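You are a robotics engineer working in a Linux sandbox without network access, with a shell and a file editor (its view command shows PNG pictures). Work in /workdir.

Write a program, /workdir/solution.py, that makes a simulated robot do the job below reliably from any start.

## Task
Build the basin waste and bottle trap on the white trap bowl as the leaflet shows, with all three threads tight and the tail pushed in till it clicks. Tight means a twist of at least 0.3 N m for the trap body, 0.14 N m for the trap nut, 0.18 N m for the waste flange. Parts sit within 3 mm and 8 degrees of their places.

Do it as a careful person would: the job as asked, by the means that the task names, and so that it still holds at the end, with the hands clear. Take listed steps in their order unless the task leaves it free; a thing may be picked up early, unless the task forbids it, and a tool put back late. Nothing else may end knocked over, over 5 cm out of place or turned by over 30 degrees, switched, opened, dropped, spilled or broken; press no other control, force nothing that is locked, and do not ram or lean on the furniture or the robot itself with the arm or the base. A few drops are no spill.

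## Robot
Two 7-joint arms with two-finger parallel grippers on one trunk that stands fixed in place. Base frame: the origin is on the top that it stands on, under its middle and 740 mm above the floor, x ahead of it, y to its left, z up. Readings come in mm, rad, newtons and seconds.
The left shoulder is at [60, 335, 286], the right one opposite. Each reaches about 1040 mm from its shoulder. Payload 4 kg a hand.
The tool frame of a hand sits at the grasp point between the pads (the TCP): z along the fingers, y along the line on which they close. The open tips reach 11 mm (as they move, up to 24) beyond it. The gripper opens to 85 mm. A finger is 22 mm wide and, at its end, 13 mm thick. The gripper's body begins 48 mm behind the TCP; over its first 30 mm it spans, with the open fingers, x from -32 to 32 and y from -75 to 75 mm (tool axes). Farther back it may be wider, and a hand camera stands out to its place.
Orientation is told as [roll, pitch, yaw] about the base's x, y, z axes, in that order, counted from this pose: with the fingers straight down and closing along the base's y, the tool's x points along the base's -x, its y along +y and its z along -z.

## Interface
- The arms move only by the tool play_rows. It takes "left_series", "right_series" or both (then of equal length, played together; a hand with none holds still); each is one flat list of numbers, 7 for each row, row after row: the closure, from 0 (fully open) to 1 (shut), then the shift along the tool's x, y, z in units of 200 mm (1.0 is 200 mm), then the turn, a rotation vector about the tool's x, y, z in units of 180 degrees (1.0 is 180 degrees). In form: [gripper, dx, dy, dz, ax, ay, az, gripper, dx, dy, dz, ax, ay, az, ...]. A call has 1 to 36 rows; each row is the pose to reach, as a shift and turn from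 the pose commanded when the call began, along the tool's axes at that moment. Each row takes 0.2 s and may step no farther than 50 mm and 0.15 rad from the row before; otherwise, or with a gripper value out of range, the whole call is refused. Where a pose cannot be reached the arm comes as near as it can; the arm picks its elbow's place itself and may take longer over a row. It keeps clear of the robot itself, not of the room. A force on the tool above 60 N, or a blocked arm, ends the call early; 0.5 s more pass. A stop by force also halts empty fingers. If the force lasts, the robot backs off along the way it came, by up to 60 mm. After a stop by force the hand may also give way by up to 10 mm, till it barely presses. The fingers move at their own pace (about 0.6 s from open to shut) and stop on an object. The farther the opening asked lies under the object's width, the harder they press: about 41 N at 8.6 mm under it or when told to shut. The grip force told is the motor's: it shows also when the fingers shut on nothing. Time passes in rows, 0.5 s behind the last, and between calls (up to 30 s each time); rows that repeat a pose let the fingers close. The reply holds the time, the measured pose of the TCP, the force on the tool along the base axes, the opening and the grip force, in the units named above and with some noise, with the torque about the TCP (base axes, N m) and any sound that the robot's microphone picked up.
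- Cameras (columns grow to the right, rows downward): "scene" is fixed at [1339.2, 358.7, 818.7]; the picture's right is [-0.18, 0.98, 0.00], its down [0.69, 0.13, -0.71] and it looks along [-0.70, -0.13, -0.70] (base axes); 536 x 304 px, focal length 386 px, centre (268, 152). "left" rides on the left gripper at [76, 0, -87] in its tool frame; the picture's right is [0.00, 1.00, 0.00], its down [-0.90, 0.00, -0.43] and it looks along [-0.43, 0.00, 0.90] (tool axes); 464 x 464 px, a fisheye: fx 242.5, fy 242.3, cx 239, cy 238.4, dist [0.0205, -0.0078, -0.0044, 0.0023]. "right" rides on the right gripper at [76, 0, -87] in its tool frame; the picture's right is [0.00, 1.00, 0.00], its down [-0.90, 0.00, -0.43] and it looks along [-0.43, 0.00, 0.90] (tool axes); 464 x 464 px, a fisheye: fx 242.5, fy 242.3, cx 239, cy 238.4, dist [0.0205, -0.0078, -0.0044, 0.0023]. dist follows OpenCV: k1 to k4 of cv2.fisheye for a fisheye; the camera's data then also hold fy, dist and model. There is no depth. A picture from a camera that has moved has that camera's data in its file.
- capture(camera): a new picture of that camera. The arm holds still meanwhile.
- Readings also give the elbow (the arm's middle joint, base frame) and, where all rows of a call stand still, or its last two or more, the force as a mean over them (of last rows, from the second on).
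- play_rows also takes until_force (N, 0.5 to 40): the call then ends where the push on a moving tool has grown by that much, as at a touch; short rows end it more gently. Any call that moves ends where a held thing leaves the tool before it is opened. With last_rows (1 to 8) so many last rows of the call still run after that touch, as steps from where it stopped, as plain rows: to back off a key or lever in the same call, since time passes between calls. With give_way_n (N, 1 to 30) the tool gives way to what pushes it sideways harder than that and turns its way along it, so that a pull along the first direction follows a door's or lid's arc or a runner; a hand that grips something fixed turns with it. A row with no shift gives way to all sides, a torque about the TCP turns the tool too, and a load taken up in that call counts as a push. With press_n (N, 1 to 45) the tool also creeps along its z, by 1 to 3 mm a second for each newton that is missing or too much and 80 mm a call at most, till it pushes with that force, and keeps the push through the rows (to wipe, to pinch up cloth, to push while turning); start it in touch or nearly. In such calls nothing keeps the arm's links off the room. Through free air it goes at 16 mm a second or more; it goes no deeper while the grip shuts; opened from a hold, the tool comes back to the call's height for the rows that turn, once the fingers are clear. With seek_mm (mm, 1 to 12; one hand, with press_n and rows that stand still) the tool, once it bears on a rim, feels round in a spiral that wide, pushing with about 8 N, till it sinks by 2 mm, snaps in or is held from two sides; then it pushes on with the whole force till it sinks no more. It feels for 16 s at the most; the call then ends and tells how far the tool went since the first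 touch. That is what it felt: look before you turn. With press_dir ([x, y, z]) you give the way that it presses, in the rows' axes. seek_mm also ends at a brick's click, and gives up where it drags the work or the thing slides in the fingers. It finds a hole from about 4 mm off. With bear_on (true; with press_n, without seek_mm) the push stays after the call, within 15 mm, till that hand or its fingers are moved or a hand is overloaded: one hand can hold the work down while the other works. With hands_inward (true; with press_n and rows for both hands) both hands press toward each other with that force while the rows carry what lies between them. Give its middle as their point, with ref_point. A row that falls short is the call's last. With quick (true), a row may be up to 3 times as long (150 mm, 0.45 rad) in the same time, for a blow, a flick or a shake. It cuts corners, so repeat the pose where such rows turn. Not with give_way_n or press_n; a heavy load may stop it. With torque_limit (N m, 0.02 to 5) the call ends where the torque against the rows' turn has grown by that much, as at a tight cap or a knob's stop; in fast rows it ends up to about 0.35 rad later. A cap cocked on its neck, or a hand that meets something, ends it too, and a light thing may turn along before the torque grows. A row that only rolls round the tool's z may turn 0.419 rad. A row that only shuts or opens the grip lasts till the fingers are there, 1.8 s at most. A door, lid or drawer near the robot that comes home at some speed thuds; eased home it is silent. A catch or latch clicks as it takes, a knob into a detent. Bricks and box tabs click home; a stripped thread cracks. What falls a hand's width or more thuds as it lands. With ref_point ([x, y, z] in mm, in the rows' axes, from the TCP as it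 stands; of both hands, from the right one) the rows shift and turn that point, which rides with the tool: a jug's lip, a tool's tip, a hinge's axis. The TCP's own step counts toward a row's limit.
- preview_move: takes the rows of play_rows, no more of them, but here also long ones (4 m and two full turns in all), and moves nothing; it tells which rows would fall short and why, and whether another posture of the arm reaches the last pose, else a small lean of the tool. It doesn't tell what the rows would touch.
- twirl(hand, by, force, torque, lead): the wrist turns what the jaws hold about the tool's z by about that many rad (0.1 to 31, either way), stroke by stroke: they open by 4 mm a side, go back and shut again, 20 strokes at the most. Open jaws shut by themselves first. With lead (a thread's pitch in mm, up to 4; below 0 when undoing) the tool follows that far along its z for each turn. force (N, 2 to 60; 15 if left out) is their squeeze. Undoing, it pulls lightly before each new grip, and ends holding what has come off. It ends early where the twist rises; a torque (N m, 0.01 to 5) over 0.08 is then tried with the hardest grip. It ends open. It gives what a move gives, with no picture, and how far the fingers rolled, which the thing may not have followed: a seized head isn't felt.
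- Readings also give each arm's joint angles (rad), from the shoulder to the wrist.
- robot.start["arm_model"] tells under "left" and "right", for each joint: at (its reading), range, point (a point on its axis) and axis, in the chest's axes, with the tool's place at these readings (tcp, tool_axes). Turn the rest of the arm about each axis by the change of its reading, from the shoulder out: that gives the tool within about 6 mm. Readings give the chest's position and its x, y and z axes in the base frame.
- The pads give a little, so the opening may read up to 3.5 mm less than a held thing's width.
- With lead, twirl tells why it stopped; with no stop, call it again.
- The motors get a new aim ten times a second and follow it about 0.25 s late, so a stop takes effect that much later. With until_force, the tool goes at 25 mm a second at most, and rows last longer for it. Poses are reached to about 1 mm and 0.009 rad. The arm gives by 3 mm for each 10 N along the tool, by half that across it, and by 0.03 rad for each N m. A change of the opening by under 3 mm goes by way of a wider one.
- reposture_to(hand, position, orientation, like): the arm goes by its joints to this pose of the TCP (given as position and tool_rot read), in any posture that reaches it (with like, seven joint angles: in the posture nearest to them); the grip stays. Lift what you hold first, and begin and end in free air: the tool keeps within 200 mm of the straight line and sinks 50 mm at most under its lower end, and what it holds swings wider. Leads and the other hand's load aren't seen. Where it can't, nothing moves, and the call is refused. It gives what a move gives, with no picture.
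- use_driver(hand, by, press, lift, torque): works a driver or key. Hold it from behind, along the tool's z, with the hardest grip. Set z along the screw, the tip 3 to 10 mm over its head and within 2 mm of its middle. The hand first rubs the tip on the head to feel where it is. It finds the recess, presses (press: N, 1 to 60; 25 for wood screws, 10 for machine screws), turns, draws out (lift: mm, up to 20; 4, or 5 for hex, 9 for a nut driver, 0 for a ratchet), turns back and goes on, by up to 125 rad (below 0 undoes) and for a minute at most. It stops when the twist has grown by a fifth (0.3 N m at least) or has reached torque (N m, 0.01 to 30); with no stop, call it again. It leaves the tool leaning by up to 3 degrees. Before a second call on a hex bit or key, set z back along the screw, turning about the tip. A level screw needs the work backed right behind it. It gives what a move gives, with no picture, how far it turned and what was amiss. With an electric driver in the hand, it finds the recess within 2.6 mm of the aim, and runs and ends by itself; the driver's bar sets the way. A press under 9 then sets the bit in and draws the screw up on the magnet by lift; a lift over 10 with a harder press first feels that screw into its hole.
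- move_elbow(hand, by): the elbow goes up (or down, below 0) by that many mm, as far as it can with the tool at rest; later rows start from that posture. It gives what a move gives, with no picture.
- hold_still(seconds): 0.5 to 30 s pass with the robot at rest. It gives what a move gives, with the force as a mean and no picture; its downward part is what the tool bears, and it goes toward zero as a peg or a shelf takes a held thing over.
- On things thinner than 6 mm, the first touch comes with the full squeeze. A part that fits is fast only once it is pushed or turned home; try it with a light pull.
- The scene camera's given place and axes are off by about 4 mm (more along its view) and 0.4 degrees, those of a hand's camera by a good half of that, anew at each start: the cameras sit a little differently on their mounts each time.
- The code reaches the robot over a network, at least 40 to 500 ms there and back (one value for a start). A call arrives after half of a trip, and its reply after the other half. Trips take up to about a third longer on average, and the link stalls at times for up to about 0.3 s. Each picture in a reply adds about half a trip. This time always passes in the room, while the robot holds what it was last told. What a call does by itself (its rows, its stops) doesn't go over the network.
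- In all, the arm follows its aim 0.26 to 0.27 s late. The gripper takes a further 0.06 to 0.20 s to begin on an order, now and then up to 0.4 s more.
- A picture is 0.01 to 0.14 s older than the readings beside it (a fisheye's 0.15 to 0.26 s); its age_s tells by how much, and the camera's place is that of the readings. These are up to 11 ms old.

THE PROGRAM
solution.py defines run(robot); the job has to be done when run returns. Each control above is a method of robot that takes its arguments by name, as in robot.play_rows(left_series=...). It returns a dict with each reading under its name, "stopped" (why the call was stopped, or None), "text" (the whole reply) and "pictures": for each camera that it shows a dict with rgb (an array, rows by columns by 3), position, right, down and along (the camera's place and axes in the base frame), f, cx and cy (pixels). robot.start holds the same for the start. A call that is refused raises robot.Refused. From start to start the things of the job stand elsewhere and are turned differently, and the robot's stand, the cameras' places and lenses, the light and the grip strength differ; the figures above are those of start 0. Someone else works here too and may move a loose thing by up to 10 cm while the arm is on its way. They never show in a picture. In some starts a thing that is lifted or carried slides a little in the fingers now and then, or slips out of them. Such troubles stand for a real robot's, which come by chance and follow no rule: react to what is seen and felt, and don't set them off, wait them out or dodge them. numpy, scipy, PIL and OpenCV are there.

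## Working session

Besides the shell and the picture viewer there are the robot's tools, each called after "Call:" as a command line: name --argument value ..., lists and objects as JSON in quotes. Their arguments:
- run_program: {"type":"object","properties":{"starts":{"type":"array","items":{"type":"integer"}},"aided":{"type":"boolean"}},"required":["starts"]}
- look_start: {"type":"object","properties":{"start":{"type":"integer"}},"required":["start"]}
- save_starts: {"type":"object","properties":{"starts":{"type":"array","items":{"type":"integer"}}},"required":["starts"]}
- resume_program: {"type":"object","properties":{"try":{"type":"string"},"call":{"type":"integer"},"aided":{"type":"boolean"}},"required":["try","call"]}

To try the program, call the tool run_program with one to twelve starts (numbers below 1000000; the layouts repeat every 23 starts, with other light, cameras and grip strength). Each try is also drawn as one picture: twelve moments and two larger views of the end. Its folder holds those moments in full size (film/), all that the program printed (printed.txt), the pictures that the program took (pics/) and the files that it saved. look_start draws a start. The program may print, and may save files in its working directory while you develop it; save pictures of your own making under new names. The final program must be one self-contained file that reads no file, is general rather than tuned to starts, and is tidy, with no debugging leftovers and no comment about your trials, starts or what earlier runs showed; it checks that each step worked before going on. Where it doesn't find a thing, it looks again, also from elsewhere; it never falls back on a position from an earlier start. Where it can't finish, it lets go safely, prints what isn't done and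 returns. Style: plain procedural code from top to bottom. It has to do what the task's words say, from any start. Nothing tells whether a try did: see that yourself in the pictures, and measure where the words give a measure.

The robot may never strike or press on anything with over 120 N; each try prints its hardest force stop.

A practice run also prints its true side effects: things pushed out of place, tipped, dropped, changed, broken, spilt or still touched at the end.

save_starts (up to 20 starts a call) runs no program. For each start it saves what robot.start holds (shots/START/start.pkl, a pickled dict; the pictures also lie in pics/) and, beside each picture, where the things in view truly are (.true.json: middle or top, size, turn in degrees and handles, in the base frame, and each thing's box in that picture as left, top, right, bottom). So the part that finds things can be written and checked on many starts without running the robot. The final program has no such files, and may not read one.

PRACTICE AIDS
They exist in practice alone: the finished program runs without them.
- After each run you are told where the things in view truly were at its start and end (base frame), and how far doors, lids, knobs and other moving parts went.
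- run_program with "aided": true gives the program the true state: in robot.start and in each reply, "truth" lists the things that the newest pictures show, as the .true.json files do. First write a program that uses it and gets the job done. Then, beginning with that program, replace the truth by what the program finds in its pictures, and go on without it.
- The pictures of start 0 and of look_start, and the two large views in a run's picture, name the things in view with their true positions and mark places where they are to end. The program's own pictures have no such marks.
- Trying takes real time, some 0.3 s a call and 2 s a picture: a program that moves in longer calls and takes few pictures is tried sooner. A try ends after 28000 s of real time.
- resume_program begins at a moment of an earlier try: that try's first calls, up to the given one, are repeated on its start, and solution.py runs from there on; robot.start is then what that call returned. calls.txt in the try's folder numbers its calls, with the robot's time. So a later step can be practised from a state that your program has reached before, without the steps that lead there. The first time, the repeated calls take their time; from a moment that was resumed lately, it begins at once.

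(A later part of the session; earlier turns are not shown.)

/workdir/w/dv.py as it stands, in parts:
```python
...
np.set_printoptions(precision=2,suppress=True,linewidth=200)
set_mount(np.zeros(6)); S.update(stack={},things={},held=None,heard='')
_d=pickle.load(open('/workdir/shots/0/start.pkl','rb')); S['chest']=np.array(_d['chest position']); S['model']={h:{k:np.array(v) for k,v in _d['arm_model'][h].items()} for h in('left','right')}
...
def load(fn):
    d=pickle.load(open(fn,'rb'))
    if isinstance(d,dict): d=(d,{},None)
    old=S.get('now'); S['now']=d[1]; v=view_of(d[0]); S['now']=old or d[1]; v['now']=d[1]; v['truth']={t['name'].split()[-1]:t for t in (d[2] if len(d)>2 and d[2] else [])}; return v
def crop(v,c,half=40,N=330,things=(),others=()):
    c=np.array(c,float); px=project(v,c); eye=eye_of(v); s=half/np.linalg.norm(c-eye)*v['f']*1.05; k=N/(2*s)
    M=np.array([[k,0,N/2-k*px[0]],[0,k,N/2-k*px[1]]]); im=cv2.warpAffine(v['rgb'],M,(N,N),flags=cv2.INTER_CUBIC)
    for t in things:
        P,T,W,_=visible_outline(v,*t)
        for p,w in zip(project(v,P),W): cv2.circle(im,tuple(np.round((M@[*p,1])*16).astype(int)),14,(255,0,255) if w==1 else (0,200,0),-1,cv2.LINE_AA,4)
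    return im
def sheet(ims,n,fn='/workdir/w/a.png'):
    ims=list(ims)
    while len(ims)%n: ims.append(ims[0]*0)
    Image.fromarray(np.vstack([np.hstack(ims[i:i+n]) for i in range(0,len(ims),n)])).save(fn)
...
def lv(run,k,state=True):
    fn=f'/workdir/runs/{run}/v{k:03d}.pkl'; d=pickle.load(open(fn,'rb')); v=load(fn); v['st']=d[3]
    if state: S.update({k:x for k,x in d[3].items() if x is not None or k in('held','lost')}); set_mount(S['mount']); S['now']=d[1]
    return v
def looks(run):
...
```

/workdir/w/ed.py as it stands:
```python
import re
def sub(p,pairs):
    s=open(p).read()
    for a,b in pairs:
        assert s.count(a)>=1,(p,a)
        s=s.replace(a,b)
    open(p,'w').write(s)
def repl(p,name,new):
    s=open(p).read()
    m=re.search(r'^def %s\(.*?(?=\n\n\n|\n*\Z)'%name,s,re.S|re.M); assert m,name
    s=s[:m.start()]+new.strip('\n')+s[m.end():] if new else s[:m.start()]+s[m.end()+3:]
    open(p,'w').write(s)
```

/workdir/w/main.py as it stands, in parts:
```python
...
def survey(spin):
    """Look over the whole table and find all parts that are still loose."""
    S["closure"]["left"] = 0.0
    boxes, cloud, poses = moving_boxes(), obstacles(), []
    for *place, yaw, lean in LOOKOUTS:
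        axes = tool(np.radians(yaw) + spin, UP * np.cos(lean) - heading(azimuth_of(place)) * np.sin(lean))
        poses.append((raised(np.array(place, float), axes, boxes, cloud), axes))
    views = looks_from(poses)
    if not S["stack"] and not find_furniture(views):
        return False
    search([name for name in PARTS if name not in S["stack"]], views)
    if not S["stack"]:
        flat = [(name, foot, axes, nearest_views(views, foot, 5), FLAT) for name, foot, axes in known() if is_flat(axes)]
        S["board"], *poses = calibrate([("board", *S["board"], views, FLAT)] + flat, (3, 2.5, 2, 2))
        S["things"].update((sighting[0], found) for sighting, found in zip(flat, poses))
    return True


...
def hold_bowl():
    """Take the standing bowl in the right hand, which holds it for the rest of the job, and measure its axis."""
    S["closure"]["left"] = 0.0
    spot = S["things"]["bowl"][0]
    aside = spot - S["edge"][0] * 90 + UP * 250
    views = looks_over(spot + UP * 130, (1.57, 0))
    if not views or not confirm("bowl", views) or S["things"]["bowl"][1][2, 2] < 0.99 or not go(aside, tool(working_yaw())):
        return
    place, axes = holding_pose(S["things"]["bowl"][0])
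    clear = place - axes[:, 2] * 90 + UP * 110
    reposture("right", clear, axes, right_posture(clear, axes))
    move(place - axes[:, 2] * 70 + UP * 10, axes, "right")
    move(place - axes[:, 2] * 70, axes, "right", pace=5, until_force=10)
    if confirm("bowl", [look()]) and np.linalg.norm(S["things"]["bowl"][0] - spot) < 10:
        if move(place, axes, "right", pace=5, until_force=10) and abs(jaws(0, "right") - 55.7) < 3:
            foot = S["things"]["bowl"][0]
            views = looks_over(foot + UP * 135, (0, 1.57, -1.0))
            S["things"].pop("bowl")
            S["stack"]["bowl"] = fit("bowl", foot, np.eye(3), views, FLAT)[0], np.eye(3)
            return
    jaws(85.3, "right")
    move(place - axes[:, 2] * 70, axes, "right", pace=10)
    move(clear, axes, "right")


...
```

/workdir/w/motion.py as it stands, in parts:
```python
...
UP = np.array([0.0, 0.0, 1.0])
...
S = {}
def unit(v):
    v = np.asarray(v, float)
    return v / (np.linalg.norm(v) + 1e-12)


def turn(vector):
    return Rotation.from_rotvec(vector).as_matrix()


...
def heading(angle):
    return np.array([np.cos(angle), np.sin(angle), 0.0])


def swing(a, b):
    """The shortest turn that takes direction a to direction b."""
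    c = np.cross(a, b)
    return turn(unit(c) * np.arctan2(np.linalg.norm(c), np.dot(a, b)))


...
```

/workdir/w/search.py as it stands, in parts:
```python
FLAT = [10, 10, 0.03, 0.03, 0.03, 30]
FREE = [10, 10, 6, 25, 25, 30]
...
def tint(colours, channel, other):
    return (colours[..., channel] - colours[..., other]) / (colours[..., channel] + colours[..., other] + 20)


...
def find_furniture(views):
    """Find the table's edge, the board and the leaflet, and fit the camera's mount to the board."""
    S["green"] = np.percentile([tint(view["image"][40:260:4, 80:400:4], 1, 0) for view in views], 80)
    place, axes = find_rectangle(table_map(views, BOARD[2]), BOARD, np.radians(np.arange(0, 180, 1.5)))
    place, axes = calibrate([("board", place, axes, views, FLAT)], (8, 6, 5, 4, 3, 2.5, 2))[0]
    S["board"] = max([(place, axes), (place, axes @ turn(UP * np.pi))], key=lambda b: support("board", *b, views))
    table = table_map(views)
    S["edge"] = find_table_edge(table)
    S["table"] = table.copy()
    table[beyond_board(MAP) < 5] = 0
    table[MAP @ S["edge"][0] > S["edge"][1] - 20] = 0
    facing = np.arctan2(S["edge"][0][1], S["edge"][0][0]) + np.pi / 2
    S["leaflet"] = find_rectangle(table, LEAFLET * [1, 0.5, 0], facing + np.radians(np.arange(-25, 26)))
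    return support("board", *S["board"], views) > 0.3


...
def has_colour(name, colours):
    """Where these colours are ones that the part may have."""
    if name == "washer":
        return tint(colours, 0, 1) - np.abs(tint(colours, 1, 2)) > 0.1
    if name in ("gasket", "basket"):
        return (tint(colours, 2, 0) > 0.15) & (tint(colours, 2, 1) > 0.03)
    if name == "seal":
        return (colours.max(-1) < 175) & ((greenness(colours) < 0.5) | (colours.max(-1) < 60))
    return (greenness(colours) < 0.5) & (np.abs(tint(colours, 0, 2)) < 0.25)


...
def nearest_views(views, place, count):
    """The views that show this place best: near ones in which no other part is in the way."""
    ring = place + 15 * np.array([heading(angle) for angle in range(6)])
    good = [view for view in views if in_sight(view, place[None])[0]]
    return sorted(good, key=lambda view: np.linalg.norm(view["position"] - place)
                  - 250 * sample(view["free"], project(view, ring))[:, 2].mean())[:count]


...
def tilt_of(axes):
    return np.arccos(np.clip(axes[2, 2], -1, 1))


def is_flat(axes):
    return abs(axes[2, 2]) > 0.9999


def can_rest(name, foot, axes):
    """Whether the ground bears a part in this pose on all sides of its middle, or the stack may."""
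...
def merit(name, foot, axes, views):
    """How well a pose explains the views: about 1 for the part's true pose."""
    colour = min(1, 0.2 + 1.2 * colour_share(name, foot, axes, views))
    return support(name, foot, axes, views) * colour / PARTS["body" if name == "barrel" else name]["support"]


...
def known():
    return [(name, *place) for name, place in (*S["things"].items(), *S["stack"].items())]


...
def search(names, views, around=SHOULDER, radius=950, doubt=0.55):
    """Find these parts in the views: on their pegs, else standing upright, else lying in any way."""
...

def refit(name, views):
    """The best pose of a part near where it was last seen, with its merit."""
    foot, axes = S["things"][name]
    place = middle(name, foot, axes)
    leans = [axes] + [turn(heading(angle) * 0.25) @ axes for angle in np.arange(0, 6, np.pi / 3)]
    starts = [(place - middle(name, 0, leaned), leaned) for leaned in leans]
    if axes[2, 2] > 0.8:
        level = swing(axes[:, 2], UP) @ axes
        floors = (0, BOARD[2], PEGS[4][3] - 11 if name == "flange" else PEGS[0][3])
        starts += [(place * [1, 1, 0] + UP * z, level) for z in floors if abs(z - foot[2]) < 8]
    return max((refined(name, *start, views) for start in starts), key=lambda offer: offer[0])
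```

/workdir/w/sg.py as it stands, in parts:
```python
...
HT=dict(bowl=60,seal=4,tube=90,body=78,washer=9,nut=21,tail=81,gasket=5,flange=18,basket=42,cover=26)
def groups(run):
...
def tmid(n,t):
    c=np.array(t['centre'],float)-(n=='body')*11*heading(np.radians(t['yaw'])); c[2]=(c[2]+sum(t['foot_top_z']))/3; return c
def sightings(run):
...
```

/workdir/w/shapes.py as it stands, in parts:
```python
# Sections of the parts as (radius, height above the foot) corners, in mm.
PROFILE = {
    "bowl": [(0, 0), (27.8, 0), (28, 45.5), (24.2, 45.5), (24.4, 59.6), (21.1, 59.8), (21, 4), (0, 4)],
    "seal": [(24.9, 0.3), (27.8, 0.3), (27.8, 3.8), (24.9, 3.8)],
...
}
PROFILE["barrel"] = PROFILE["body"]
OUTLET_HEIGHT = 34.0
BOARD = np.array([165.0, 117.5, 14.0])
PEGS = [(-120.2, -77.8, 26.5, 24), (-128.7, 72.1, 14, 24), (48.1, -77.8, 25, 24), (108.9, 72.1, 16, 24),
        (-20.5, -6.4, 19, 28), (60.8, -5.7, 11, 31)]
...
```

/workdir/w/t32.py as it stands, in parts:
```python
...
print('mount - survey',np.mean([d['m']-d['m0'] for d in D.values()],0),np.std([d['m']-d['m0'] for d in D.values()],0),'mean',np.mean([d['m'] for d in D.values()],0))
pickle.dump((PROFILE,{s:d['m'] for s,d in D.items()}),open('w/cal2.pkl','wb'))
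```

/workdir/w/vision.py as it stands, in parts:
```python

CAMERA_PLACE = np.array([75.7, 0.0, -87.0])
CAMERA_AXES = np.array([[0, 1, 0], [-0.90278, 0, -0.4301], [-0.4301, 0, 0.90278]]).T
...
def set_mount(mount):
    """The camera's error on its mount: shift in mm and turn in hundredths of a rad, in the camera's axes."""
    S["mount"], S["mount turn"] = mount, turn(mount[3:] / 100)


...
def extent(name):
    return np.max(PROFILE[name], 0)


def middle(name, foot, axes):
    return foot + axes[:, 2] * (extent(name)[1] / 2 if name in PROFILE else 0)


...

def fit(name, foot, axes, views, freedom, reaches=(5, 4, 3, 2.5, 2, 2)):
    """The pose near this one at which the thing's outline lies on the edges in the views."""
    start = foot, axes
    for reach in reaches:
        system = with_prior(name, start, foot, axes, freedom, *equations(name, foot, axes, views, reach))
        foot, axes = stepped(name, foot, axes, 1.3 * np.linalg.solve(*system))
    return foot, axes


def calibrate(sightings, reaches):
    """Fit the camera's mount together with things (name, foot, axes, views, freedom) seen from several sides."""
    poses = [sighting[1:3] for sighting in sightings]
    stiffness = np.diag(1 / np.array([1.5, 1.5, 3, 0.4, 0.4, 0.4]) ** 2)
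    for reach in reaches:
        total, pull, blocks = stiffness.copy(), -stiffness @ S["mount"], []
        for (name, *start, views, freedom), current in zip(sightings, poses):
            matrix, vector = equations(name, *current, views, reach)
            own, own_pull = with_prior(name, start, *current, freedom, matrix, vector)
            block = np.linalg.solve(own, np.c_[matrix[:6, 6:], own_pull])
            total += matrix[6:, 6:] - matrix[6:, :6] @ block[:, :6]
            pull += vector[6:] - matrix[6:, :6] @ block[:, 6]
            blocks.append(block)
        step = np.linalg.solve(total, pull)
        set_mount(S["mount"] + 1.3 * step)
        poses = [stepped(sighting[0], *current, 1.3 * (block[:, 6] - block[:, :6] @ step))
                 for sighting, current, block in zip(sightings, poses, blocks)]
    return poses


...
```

```bash
cd /workdir; python3 - <<'EOF'
import pickle,re
exec(open('w/ed.py').read())
P,M=pickle.load(open('w/cal2.pkl','rb'))
s=open('w/shapes.py').read()
def fmt(n):
    c=['(%s, %s)'%tuple(('%g'%max(0,round(float(x),1))) for x in p) for p in P[n]]
    L='    "%s": ['%n; out=[];cur=L
    for i,x in enumerate(c):
        t=x+('],' if i==len(c)-1 else ', ')
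        if len(cur+t)>119: out.append(cur.rstrip()); cur=' '*len(L)
        cur+=t
    return '\n'.join(out+[cur])
a=s.index('PROFILE = {'); b=s.index('}\nPROFILE["barrel"]')
s=s[:a]+'PROFILE = {\n'+'\n'.join(fmt(n) for n in P if n!='barrel')+'\n'+s[b:]
open('w/shapes.py','w').write(s)
sub('w/vision.py',[('''    stiffness = np.diag(1 / np.array([1.5, 1.5, 3, 0.4, 0.4, 0.4]) ** 2)
    for reach in reaches:
        total, pull, blocks = stiffness.copy(), -stiffness @ S["mount"], []
''','''    before, stiffness = S["mount"], S["mount stiffness"]
    for reach in reaches:
        total, pull, blocks = stiffness / trust, stiffness / trust @ (before - S["mount"]), []
'''),('def calibrate(sightings, reaches):','def calibrate(sightings, reaches, trust):'),
('''                 for sighting, current, block in zip(sightings, poses, blocks)]
    return poses''','''                 for sighting, current, block in zip(sightings, poses, blocks)]
    S["mount stiffness"] = total * trust
    return poses'''),
('''seen from several sides."""''','''seen from several sides.
    Each fit adds to what is known of the mount, weighted by `trust`."""''')])
EOF
cat > w/t33.py <<'EOF'
exec(open('w/dv.py').read()); exec(open('w/sg.py').read())
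MT=pickle.load(open('w/cal2.pkl','rb'))[1]
K0=np.diag(1 / np.array([1.5, 1.5, 3, 0.4, 0.4, 0.4]) ** 2)
tr=[float(x) for x in sys.argv[1:]]
E={};MD=[]
for s in range(59,71):
    run=f'021_start{s}'; sg=sightings(run); sv=[lv(run,k) for k in range(9)]; lv(run,9); S['stack']={}
    S['mount stiffness']=K0; m=S['mount'].copy(); set_mount(np.zeros(6))
    calibrate([('board',*S['board'],sv,FLAT)],(8,6,5,4,3,2.5,2),tr[0])
    flat=[(n,f,a,nearest_views(sv,f,5),FLAT) for n,f,a in known() if is_flat(a)]
    calibrate([('board',*S['board'],sv,FLAT)]+flat,(3,2.5,2,2),tr[0]); md=[S['mount']-MT[s]]
    for g in sg:
        S['stack']=g['stack']; n=g['n']; R=g['vs'][-1]['axes']@CAMERA_AXES.T
        if g['kind']=='slid':
            f=fit(n,g['foot'],g['R'],g['vs'],FREE); e=np.r_[(f[0]+f[1][:,2]*HT[n]/2-g['c'])@R,np.degrees(tilt_of(f[1]))-g['t']['tilt']]; E.setdefault('hand '+n,[]).append(e)
        else:
            if len(g['vs'])>1 and tr[1]: f=calibrate([(n,g['foot'],g['R'],g['vs'],FLAT)],(4,3,2.5,2,2),tr[1])[0]
            else: f=fit(n,g['foot'],g['R'],g['vs'],FLAT)
            if g['kind']=='confirm': E.setdefault('pick1',[]).append(((fit(n,*f,g['vs'][-1:],FLAT)[0]-g['foot'])@R)[:2]); E.setdefault('pick2',[]).append(((f[0]-g['foot'])@R)[:2])
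            else: E.setdefault(g['kind'],[]).append((f[0]-g['foot'])[:2])
            if g['kind']=='bowl': md.append(S['mount']-MT[s])
    MD.append(md[:2]+[S['mount']-MT[s]])
MD=np.array([m for m in MD if len(m)==3]); print(tr); [print(' mount',a,b) for a,b in zip(MD.mean(0),MD.std(0))]
for k in E: print(' ',k,len(E[k]),np.mean(E[k],0),np.std(E[k],0))
EOF
(python3 w/t33.py 0.02 0 > /tmp/o1 &  python3 w/t33.py 0.02 0.1 > /tmp/o2; wait); sed 's/  */ /g' /tmp/o1 /tmp/o2
```

```text
[0.02, 0.0]
 mount [ 0.5 0.4 -0.88 0.02 -0.19 0.02] [0.35 0.41 0.25 0.13 0.1 0.22]
 mount [ 0.5 0.4 -0.88 0.02 -0.19 0.02] [0.35 0.41 0.25 0.13 0.1 0.22]
 mount [ 0.5 0.4 -0.88 0.02 -0.19 0.02] [0.35 0.41 0.25 0.13 0.1 0.22]
 pick1 141 [-0.44 0.22] [0.43 0.41]
 pick2 141 [-0.25 0.07] [0.41 0.4 ]
 hand bowl 13 [-0.11 0.34 -0.58 0.37] [0.46 0.5 0.5 0.17]
 bowl 12 [-0.36 0.01] [0.25 0.28]
 hand seal 16 [ 0.26 0.42 -1.53 0.04] [0.34 0.41 0.56 0.4 ]
 check 82 [-0.16 -0.24] [0.37 0.34]
 hand tube 10 [-0.43 0.06 -0.52 0.14] [0.52 0.47 0.25 0.2 ]
 hand body 10 [-0.12 0.24 -0.31 0.29] [0.64 0.4 1.08 0.27]
 hand washer 27 [ 0.37 0.28 -1.24 -0.38] [1. 0.53 1.04 1.55]
 hand nut 10 [ 0.07 0.25 -0.95 0.27] [0.43 0.5 0.34 0.23]
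 hand tail 9 [ 0.19 0.32 -1.23 0.32] [0.48 0.39 0.23 0.32]
 hand flange 10 [ 0.52 0.28 -1.32 -0.26] [0.44 0.39 0.51 1.23]
 hand basket 7 [-0.65 0.48 0.57 0.74] [0.72 0.44 0.69 0.55]
 hand cover 8 [-0.55 0.36 -0.67 0.37] [0.53 0.36 0.37 0.32]
 hand gasket 6 [ 0.01 0.54 -1.12 0.26] [0.31 0.25 0.4 0.35]
[0.02, 0.1]
 mount [ 0.5 0.4 -0.88 0.02 -0.19 0.02] [0.35 0.41 0.25 0.13 0.1 0.22]
 mount [ 0.35 0. -0.69 -0.06 -0.17 0.04] [0.23 0.18 0.18 0.09 0.13 0.19]
 mount [ 0.29 0.01 -0.47 -0.02 -0.15 0.04] [0.21 0.14 0.15 0.08 0.13 0.19]
 pick1 141 [-0.15 0.08] [0.33 0.31]
 pick2 141 [-0.09 0.06] [0.32 0.3 ]
 hand bowl 13 [ 0.06 0.27 -0.56 0.35] [0.32 0.46 0.39 0.15]
 bowl 12 [-0.2 0.05] [0.22 0.25]
 hand seal 16 [ 0.52 0.11 -1.25 0. ] [0.35 0.23 0.48 0.41]
 check 82 [-0.01 -0.04] [0.31 0.29]
 hand tube 10 [-0.25 -0.05 -0.21 0.14] [0.37 0.34 0.2 0.22]
 hand body 10 [ 0.16 0.11 -0.5 0.26] [0.44 0.35 0.3 0.31]
 hand washer 27 [ 0.03 -0.01 -0.34 0.16] [0.42 0.27 0.42 0.62]
 hand nut 10 [ 0.24 0.12 -0.46 0.29] [0.24 0.29 0.26 0.25]
 hand tail 9 [ 0.34 0.2 -0.71 0.31] [0.48 0.3 0.14 0.31]
 hand flange 10 [ 0.4 0.06 -0.77 -0.02] [0.36 0.25 0.48 0.88]
 hand basket 7 [-0.13 0.26 0.39 0.82] [1.02 0.25 1.52 0.55]
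 hand cover 8 [-0.4 0.15 -0.08 0.4 ] [0.38 0.35 0.24 0.29]
 hand gasket 6 [ 0.12 0.25 -0.58 0.28] [0.12 0.33 0.23 0.34]
```

```bash
cd /workdir; python3 - <<'EOF'
exec(open('w/ed.py').read())
import re
s=open('w/shapes.py').read()
s=re.sub(r'"seal": \[\(2.*','"seal": [(24.8, 0.4), (27.8, 0.3), (27.9, 3.6), (24.8, 3.6)],',s,1); open('w/shapes.py','w').write(s)
sub('w/search.py',[('(8, 6, 5, 4, 3, 2.5, 2))[0]','(8, 6, 5, 4, 3, 2.5, 2), 0.02)[0]')])
sub('w/main.py',[('+ flat, (3, 2.5, 2, 2))','+ flat, (3, 2.5, 2, 2), 0.02)'),
('''    set_mount(np.zeros(6))
''','''    S["mount stiffness"] = np.diag(1 / np.array([1.5, 1.5, 3, 0.4, 0.4, 0.4]) ** 2)
    set_mount(np.zeros(6))
'''),
('fit("bowl", foot, np.eye(3), views, FLAT)[0], np.eye(3)','calibrate([("bowl", foot, np.eye(3), views, FLAT)], (5, 4, 3, 2.5, 2, 2), 0.1)[0][0], np.eye(3)')])
sub('w/dv.py',[("set_mount(np.zeros(6)); S.update(","set_mount(np.zeros(6)); S['mount stiffness']=np.diag(1/np.array([1.5,1.5,3,.4,.4,.4])**2); S.update(")])
EOF
cat > w/t34.py <<'EOF'
exec(open('w/dv.py').read()); exec(open('w/sg.py').read())
ims=[]
for s in range(59,71):
    run=f'021_start{s}'
    for kind,n,ks,l in groups(run):
        if kind=='confirm' and 'False' in l:
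            vs=[lv(run,k) for k in ks]; t=vs[-1]['truth'].get(n)
            if not t: continue
            g=S['things'][n]; r=refit(n,vs)
            print(s,n,ks,'true',tmid(n,t),t['tilt'],'guess',middle(n,*g),round(np.degrees(tilt_of(g[1]))),'refit %.2f'%r[0],middle(n,*r[2:]),round(np.degrees(tilt_of(r[3]))),['%.2f'%merit(n,*r[2:],[v]) for v in vs])
            if len(ims)<12 and not(s==62 and len(ims)>4): ims.append(crop(vs[-1],t['centre'],45,380,things=[(n,*r[2:])]))
sheet(ims,4)
EOF
python3 w/t34.py | sed 's/  */ /g'
```

```text
59 gasket [51, 52] true [639. 335. 26.67] 0 guess [638.53 334.57 26.46] 0 refit 0.97 [638.73 334.18 26.46] 0 ['1.09', '0.45']
61 body [31, 32] true [650.38 425.67 53. ] 0 guess [652.45 428.35 53. ] 0 refit 0.42 [651.58 427.58 53. ] 0 ['0.33', '0.49']
61 gasket [64, 65] true [630. 340. 26.67] 0 guess [631.24 340.32 26.47] 0 refit 0.86 [630.67 340.08 26.45] 0 ['1.03', '0.32']
62 washer [45, 46] true [523. 231. 35.33] 13 guess [525.03 234.39 26.74] 31 refit 0.61 [524.66 234.65 25.27] 30 ['0.67', '0.55']
62 washer [56, 57] true [523. 231. 35.33] 13 guess [523.97 230.52 24.59] 14 refit 0.51 [523.51 229.95 25.15] 19 ['0.58', '0.44']
62 washer [70, 71] true [523. 231. 35.33] 13 guess [521.15 231.05 28.51] 22 refit 0.51 [521.76 230.35 28.2 ] 0 ['0.71', '0.56']
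62 washer [75, 76] true [523. 231. 35.33] 13 guess [524.52 233.39 26.98] 26 refit 0.51 [523.74 232.36 29.24] 16 ['0.68', '0.63']
63 seal [25, 26] true [276. -27. 13.] 23 guess [275.6 -29.48 1.8 ] 0 refit 0.29 [275.43 -28.14 4.06] 12 ['0.23', '0.31']
63 seal [41, 42] true [300. -23. 11.33] 20 guess [275.36 -26.6 12.84] 23 refit 0.04 [274.74 -26.18 11.95] 37 ['0.03', '0.07']
63 seal [62, 63] true [279. 1. 14.] 26 guess [275.18 -30.87 1.8 ] 0 refit 0.04 [275.36 -30.94 2.52] 11 ['0.03', '0.04']
63 seal [69, 70] true [301. 13. 13.] 24 guess [278.67 0.65 14.3 ] 26 refit 0.05 [279.44 0.9 14.35] 36 ['0.03', '0.14']
64 bowl [14] true [468. 102. 30.] 0 guess [409.49 30.66 29.96] 0 refit 0.02 [407.95 31.87 31.72] 17 ['0.02']
65 seal [27] true [406. 31. 48.] 0 guess [406.52 31.57 55.01] 12 refit 0.72 [402.46 26.33 47.33] 4 ['0.75']
65 gasket [55, 56] true [639. 335. 26.67] 0 guess [638.88 334.49 26.45] 0 refit 0.90 [638.73 334.31 26.46] 0 ['1.06', '0.37']
66 seal [23, 24] true [517. 210. 25.33] 16 guess [518.85 213.99 25.76] 0 refit 0.65 [518.94 213.9 25.75] 0 ['0.70', '0.55']
66 seal [36, 37] true [502. 194. 23.] 20 guess [518.79 213.41 25.8 ] 0 refit 0.16 [518.7 214.35 23.65] 11 ['0.11', '0.22']
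66 seal [54, 55] true [566. 175. 10.] 17 guess [518.63 176.69 16.37] 33 refit 0.08 [517.55 177.26 16.59] 18 ['0.03', '0.16']
66 seal [61, 62] true [556. 151. 2.] 0 guess [566.16 175.4 9.69] 19 refit 0.03 [566.92 175.12 8.91] 11 ['0.02', '0.05']
67 seal [27, 28] true [329. 114. 2.] 0 guess [311.63 95.83 1.8 ] 0 refit 0.02 [311.92 95.54 1.8 ] 0 ['0.02', '0.02']
67 washer [47, 48] true [631. 249. 12.] 25 guess [630.6 249.29 10.65] 26 refit 0.93 [630.58 248.85 12.46] 29 ['1.10', '0.77']
68 gasket [51, 52] true [639. 335. 26.67] 0 guess [638.74 334.57 26.46] 0 refit 0.98 [638.89 334.35 26.46] 0 ['1.06', '0.52']
70 washer [33, 34] true [486. 165. 12.] 25 guess [485.66 164.7 4.2 ] 0 refit 0.69 [486.63 164.98 6.55] 12 ['0.85', '0.54']
70 washer [38, 39] true [486. 165. 12.] 25 guess [485.43 164.58 4.2 ] 0 refit 0.64 [486.31 165.01 5.19] 10 ['0.81', '0.50']<stdin>:4: DeprecationWarning: 'count' is passed as positional argument
```

View /workdir/w/a.png

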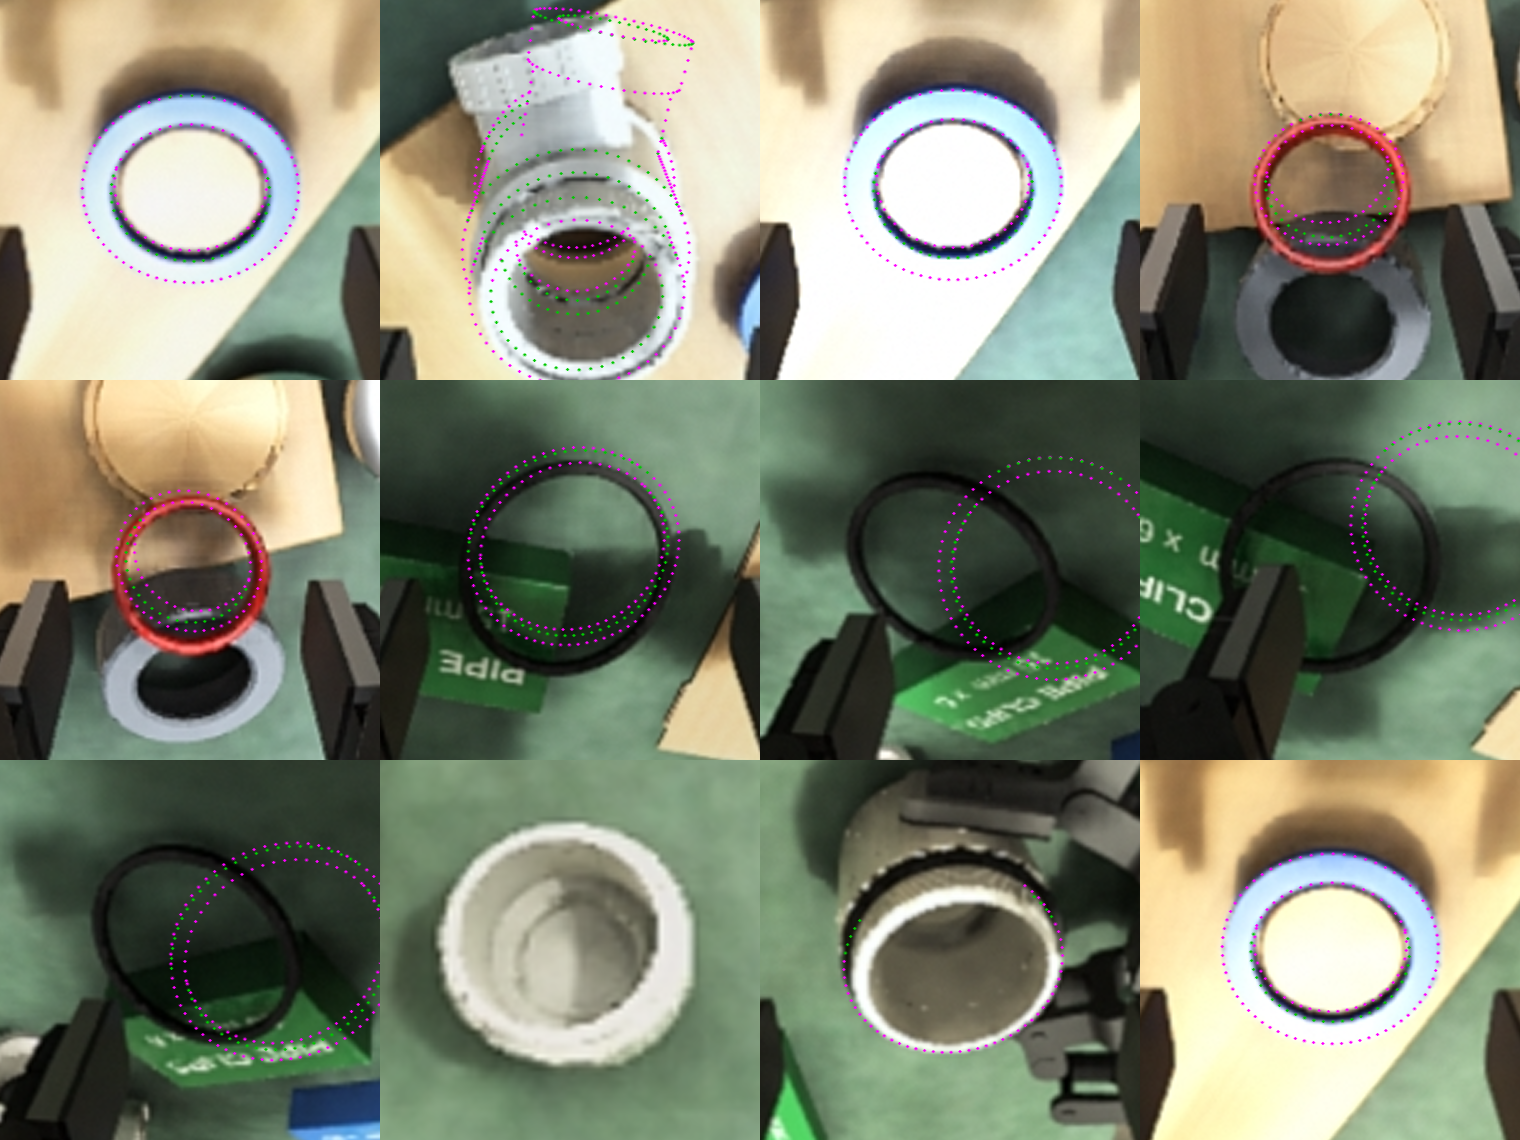

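```bash
cd /workdir; python3 - <<'EOF'
exec(open('w/ed.py').read())
sub('w/search.py',[('''        return (tint(colours, 2, 0) > 0.15) & (tint(colours, 2, 1) > 0.03)
''','''        glare = (colours[..., 2] > 240) & (tint(colours, 2, 0) > 0.01)
        return (tint(colours, 2, 0) > 0.15) & (tint(colours, 2, 1) > 0.03) | glare
''')])
repl('w/search.py','refined','''
def refined(name, foot, axes, views, coarse=()):
    near = nearest_views(views, middle(name, foot, axes), 4)
    flat = is_flat(axes)
    foot, axes = fit(name, foot, axes, near, FLAT if flat else FREE, coarse + FINE)
    likely = (1 if can_rest(name, foot, axes) else 0.85) * (1 if flat else 0.95 if tilt_of(axes) > 0.06 else 0.85)
    return merit(name, foot, axes, near) * likely, name, foot, axes
''')
repl('w/search.py','refit','''
def refit(name, views):
    """The best pose of a part near where it was last seen, with its merit."""
    foot, axes = S["things"][name]
    place, level = middle(name, foot, axes), swing(axes[:, 2], UP * np.sign(axes[2, 2])) @ axes
    floors = [z for z in (0, BOARD[2], PEGS[4][3] - 11 if name == "flange" else PEGS[0][3])
              if abs(z + extent(name)[1] / 2 - place[2]) < 12 and abs(axes[2, 2]) > 0.8]
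    starts = [(place * [1, 1, 0] + UP * (z + extent(name)[1] / 2), level) for z in floors] + [(place, axes)]
    best = max((refined(name, at - middle(name, 0, own), own, views, coarse) for at, own in starts for coarse in ((), COARSE)),
               key=lambda offer: offer[0])
    for _ in range(2 if best[0] < 0.9 or not is_flat(best[3]) else 0):
        _, _, foot, axes = best
        place = middle(name, foot, axes)
        rays = unit(sum(unit(view["position"] - place) for view in views))
        leans = [turn(heading(angle) * 0.3) @ axes for angle in np.arange(0, 6, np.pi / 3)]
        leans += [axes @ turn(UP * roll) for roll in (-0.4, 0.4) if name == "body"]
        found = [refined(name, place + rays * rise - middle(name, 0, own), own, views, COARSE)
                 for own in leans for rise in (0, 9)]
        best = max(found + [best], key=lambda offer: offer[0])
    return best
''')
sub('w/vision.py',[('reaches=(5, 4, 3, 2.5, 2, 2)','reaches=FINE'),('CAMERA_PLACE = np','COARSE, FINE = (14, 10, 7), (5, 4, 3, 2.5, 2, 2)\nCAMERA_PLACE = np')])
EOF
cat > w/t35.py <<'EOF'
exec(open('w/dv.py').read()); exec(open('w/sg.py').read())
R=sys.argv[1]; ok=0; T=[]
for run in sorted(x.split('/')[-1] for x in glob.glob(f'runs/{R}_*'))[int(sys.argv[2])::2]:
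    for kind,n,ks,l in groups(run):
        if kind=='confirm':
            vs=[lv(run,k) for k in ks]; t=vs[-1]['truth'].get(n)
            if not t or n not in S['things']: continue
            g=S['things'][n]; c=tmid(n,t) if t['tilt']<20 or n!='body' else None
            if c is not None and np.linalg.norm((middle(n,*g)-c)[:2])>20: continue
            if t['tilt']==0 and 'True' in l and ks[0]%3: continue
            t0=time.time(); r=refit(n,vs); T.append(time.time()-t0); e=middle(n,*r[2:])-c if c is not None else np.zeros(3); dt=np.degrees(tilt_of(r[3]))-t['tilt']
            if np.linalg.norm(e)>1.6 or abs(dt)>3 or r[0]<.75: print(run[-2:],n,ks,'T',t['tilt'],'guess err',middle(n,*g)-tmid(n,t),'refit %.2f'%r[0],e,round(dt),['%.2f'%merit(n,*r[2:],[v]) for v in vs])
            else: ok+=1
print('ok',ok,np.mean(T),np.max(T))
EOF
(python3 w/t35.py 021 0 > /tmp/o1 &  python3 w/t35.py 021 1 > /tmp/o2; wait); sed 's/  */ /g' /tmp/o1 /tmp/o2
```

```text
59 gasket [67, 68] T 180 guess err [ 0.04 0.4 -0.22] refit 1.07 [-0.41 0.05 -0.2 ] -180 ['1.13', '0.93']
63 seal [57] T 20 guess err [0.47 0.37 0.94] refit 0.74 [ 0.78 -0.12 0.87] 0 ['0.92']
63 seal [67, 68] T 26 guess err [-0.44 0.04 -0.7 ] refit 0.75 [-0.33 -0.36 0.32] 0 ['1.00', '0.80']
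65 seal [27] T 0 guess err [0.52 0.57 7.01] refit 0.68 [ 0.96 -0.28 4.53] 11 ['0.72']
65 gasket [71, 72] T 180 guess err [ 0.14 -0.04 -0.21] refit 0.95 [ 0.35 -0.13 -0.22] -180 ['1.02', '0.80']
65 gasket [73] T 180 guess err [ 0.28 0.17 -0.22] refit 1.01 [ 0.4 -0.23 -0.22] -180 ['1.01']
65 gasket [74] T 180 guess err [ 0.28 -0.3 -0.21] refit 0.84 [ 0.36 0.49 -0.22] -180 ['0.84']
65 gasket [78, 79] T 180 guess err [ 0.45 -0.05 -0.22] refit 0.99 [ 0.62 -0.19 -0.22] -180 ['0.90', '0.94']
65 gasket [80] T 180 guess err [ 0.48 -0.4 -0.21] refit 0.90 [-0.08 0.51 -0.21] -180 ['0.90']
65 gasket [81] T 180 guess err [-0.09 0.51 -0.21] refit 0.99 [ 0.1 -0.19 -0.22] -180 ['0.99']
65 gasket [91, 92] T 180 guess err [ 0.45 0.02 -0.21] refit 0.92 [ 0.36 -0.08 -0.21] -180 ['1.00', '0.78']
65 gasket [93] T 180 guess err [ 0.55 0.04 -0.21] refit 0.98 [ 0.13 -0.2 -0.22] -180 ['0.98']
65 gasket [94] T 180 guess err [ 0.05 -0.27 -0.21] refit 0.77 [ 0.58 0.04 -0.21] -180 ['0.77']
65 gasket [98, 99] T 180 guess err [ 0.49 0.02 -0.22] refit 1.02 [ 0.43 -0.14 -0.22] -180 ['0.92', '1.04']
65 gasket [100] T 180 guess err [ 0.35 -0.3 -0.21] refit 0.92 [ 0.11 0.54 -0.21] -180 ['0.92']
65 gasket [101] T 180 guess err [ 0.06 0.47 -0.21] refit 1.01 [ 0.4 -0.29 -0.21] -180 ['1.01']
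67 basket [88, 89] T 82 guess err [-0.55 -0.11 0.53] refit 0.65 [-1.68 -0.6 -1.03] 3 ['0.79', '0.51']
69 seal [18, 19] T 0 guess err [ 0.09 -0.45 -0.21] refit 0.90 [-0.07 -1.06 -0.41] 4 ['0.95', '0.90']
69 washer [36, 37] T 31 guess err [-0.21 1.07 -0.66] refit 0.81 [-0.91 1.97 -1.57] -6 ['0.86', '0.77']
69 washer [38] T 31 guess err [-0.29 1.47 0.21] refit 0.79 [-5.34 3.46 -4.61] -3 ['0.83']
69 washer [39] T 31 guess err [-0.64 0.23 0.28] refit 0.91 [-1.85 2.1 -0.88] -1 ['0.96']
ok 45 1.4322725895679358 11.495160818099976
64 washer [49] T 3 guess err [ 0. -0.2 0.82] refit 0.82 [ 4.83 -0.97 6.31] 4 ['0.86']
ok 47 1.3946916113297145 8.514570236206055
```

```bash
cd /workdir; cat > w/t36.py <<'EOF'
exec(open('w/dv.py').read())
ims=[]
for s in (63,66,60,67):
    T=pickle.load(open(f'runs/021_start{s}/table.pkl','rb')); im=np.clip(T[::-1][110:400,:290]*127+128,0,255).astype(np.uint8); ims.append(cv2.resize(np.dstack([im]*3),(380,380)))
for run,k in (('021_start59',67),('021_start59',68),('021_start65',72),('021_start60',None)):
    if k is None: k=[k for k,m,w in looks(run) if m=='gasket'][0]
    v=lv(run,k); ims.append(crop(v,v['truth']['gasket']['centre'],34,380))
sheet(ims,4)
EOF
python3 w/t36.py; sed -n '/add tube/,/add body/p' runs/021_start62/log.txt | grep -E "left the|search|confirm|landing|picked" | cut -c1-150 | sed 's/  */ /g'
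```

```text
 254.4 confirm tube True m 1.04/1.10 [443.5 350.7 24.0] TRUE [444 351] z[24.0, 114.0] T0
 264.9 picked held [0.3 -0.0 91.8] pitch -0.0 w 28.1 world [442.6 351.3 54.4]
 268.8 > play_rows {} left [410.0, 26.0, 204.4] F [0.1, -0.1, -0.2] Mz 0.0 0.0 w 0.0 j [ 0.4 -0.4] heard: thud|stopped in row 14 (left hand): th
 298.8 search True cpu 1 mount [ 0.2 0.74 -2.91 0.16 0.13 -0.02] tube [423.1 125.7 0.0]
 311.3 confirm tube True m 0.91/1.05 [422.9 125.2 0.0] TRUE [423 126] z[0.0, 90.0] T0
 324.4 picked held [0.5 -0.0 91.5] pitch 0.1 w 27.8 world [423.6 125.2 29.8]
```

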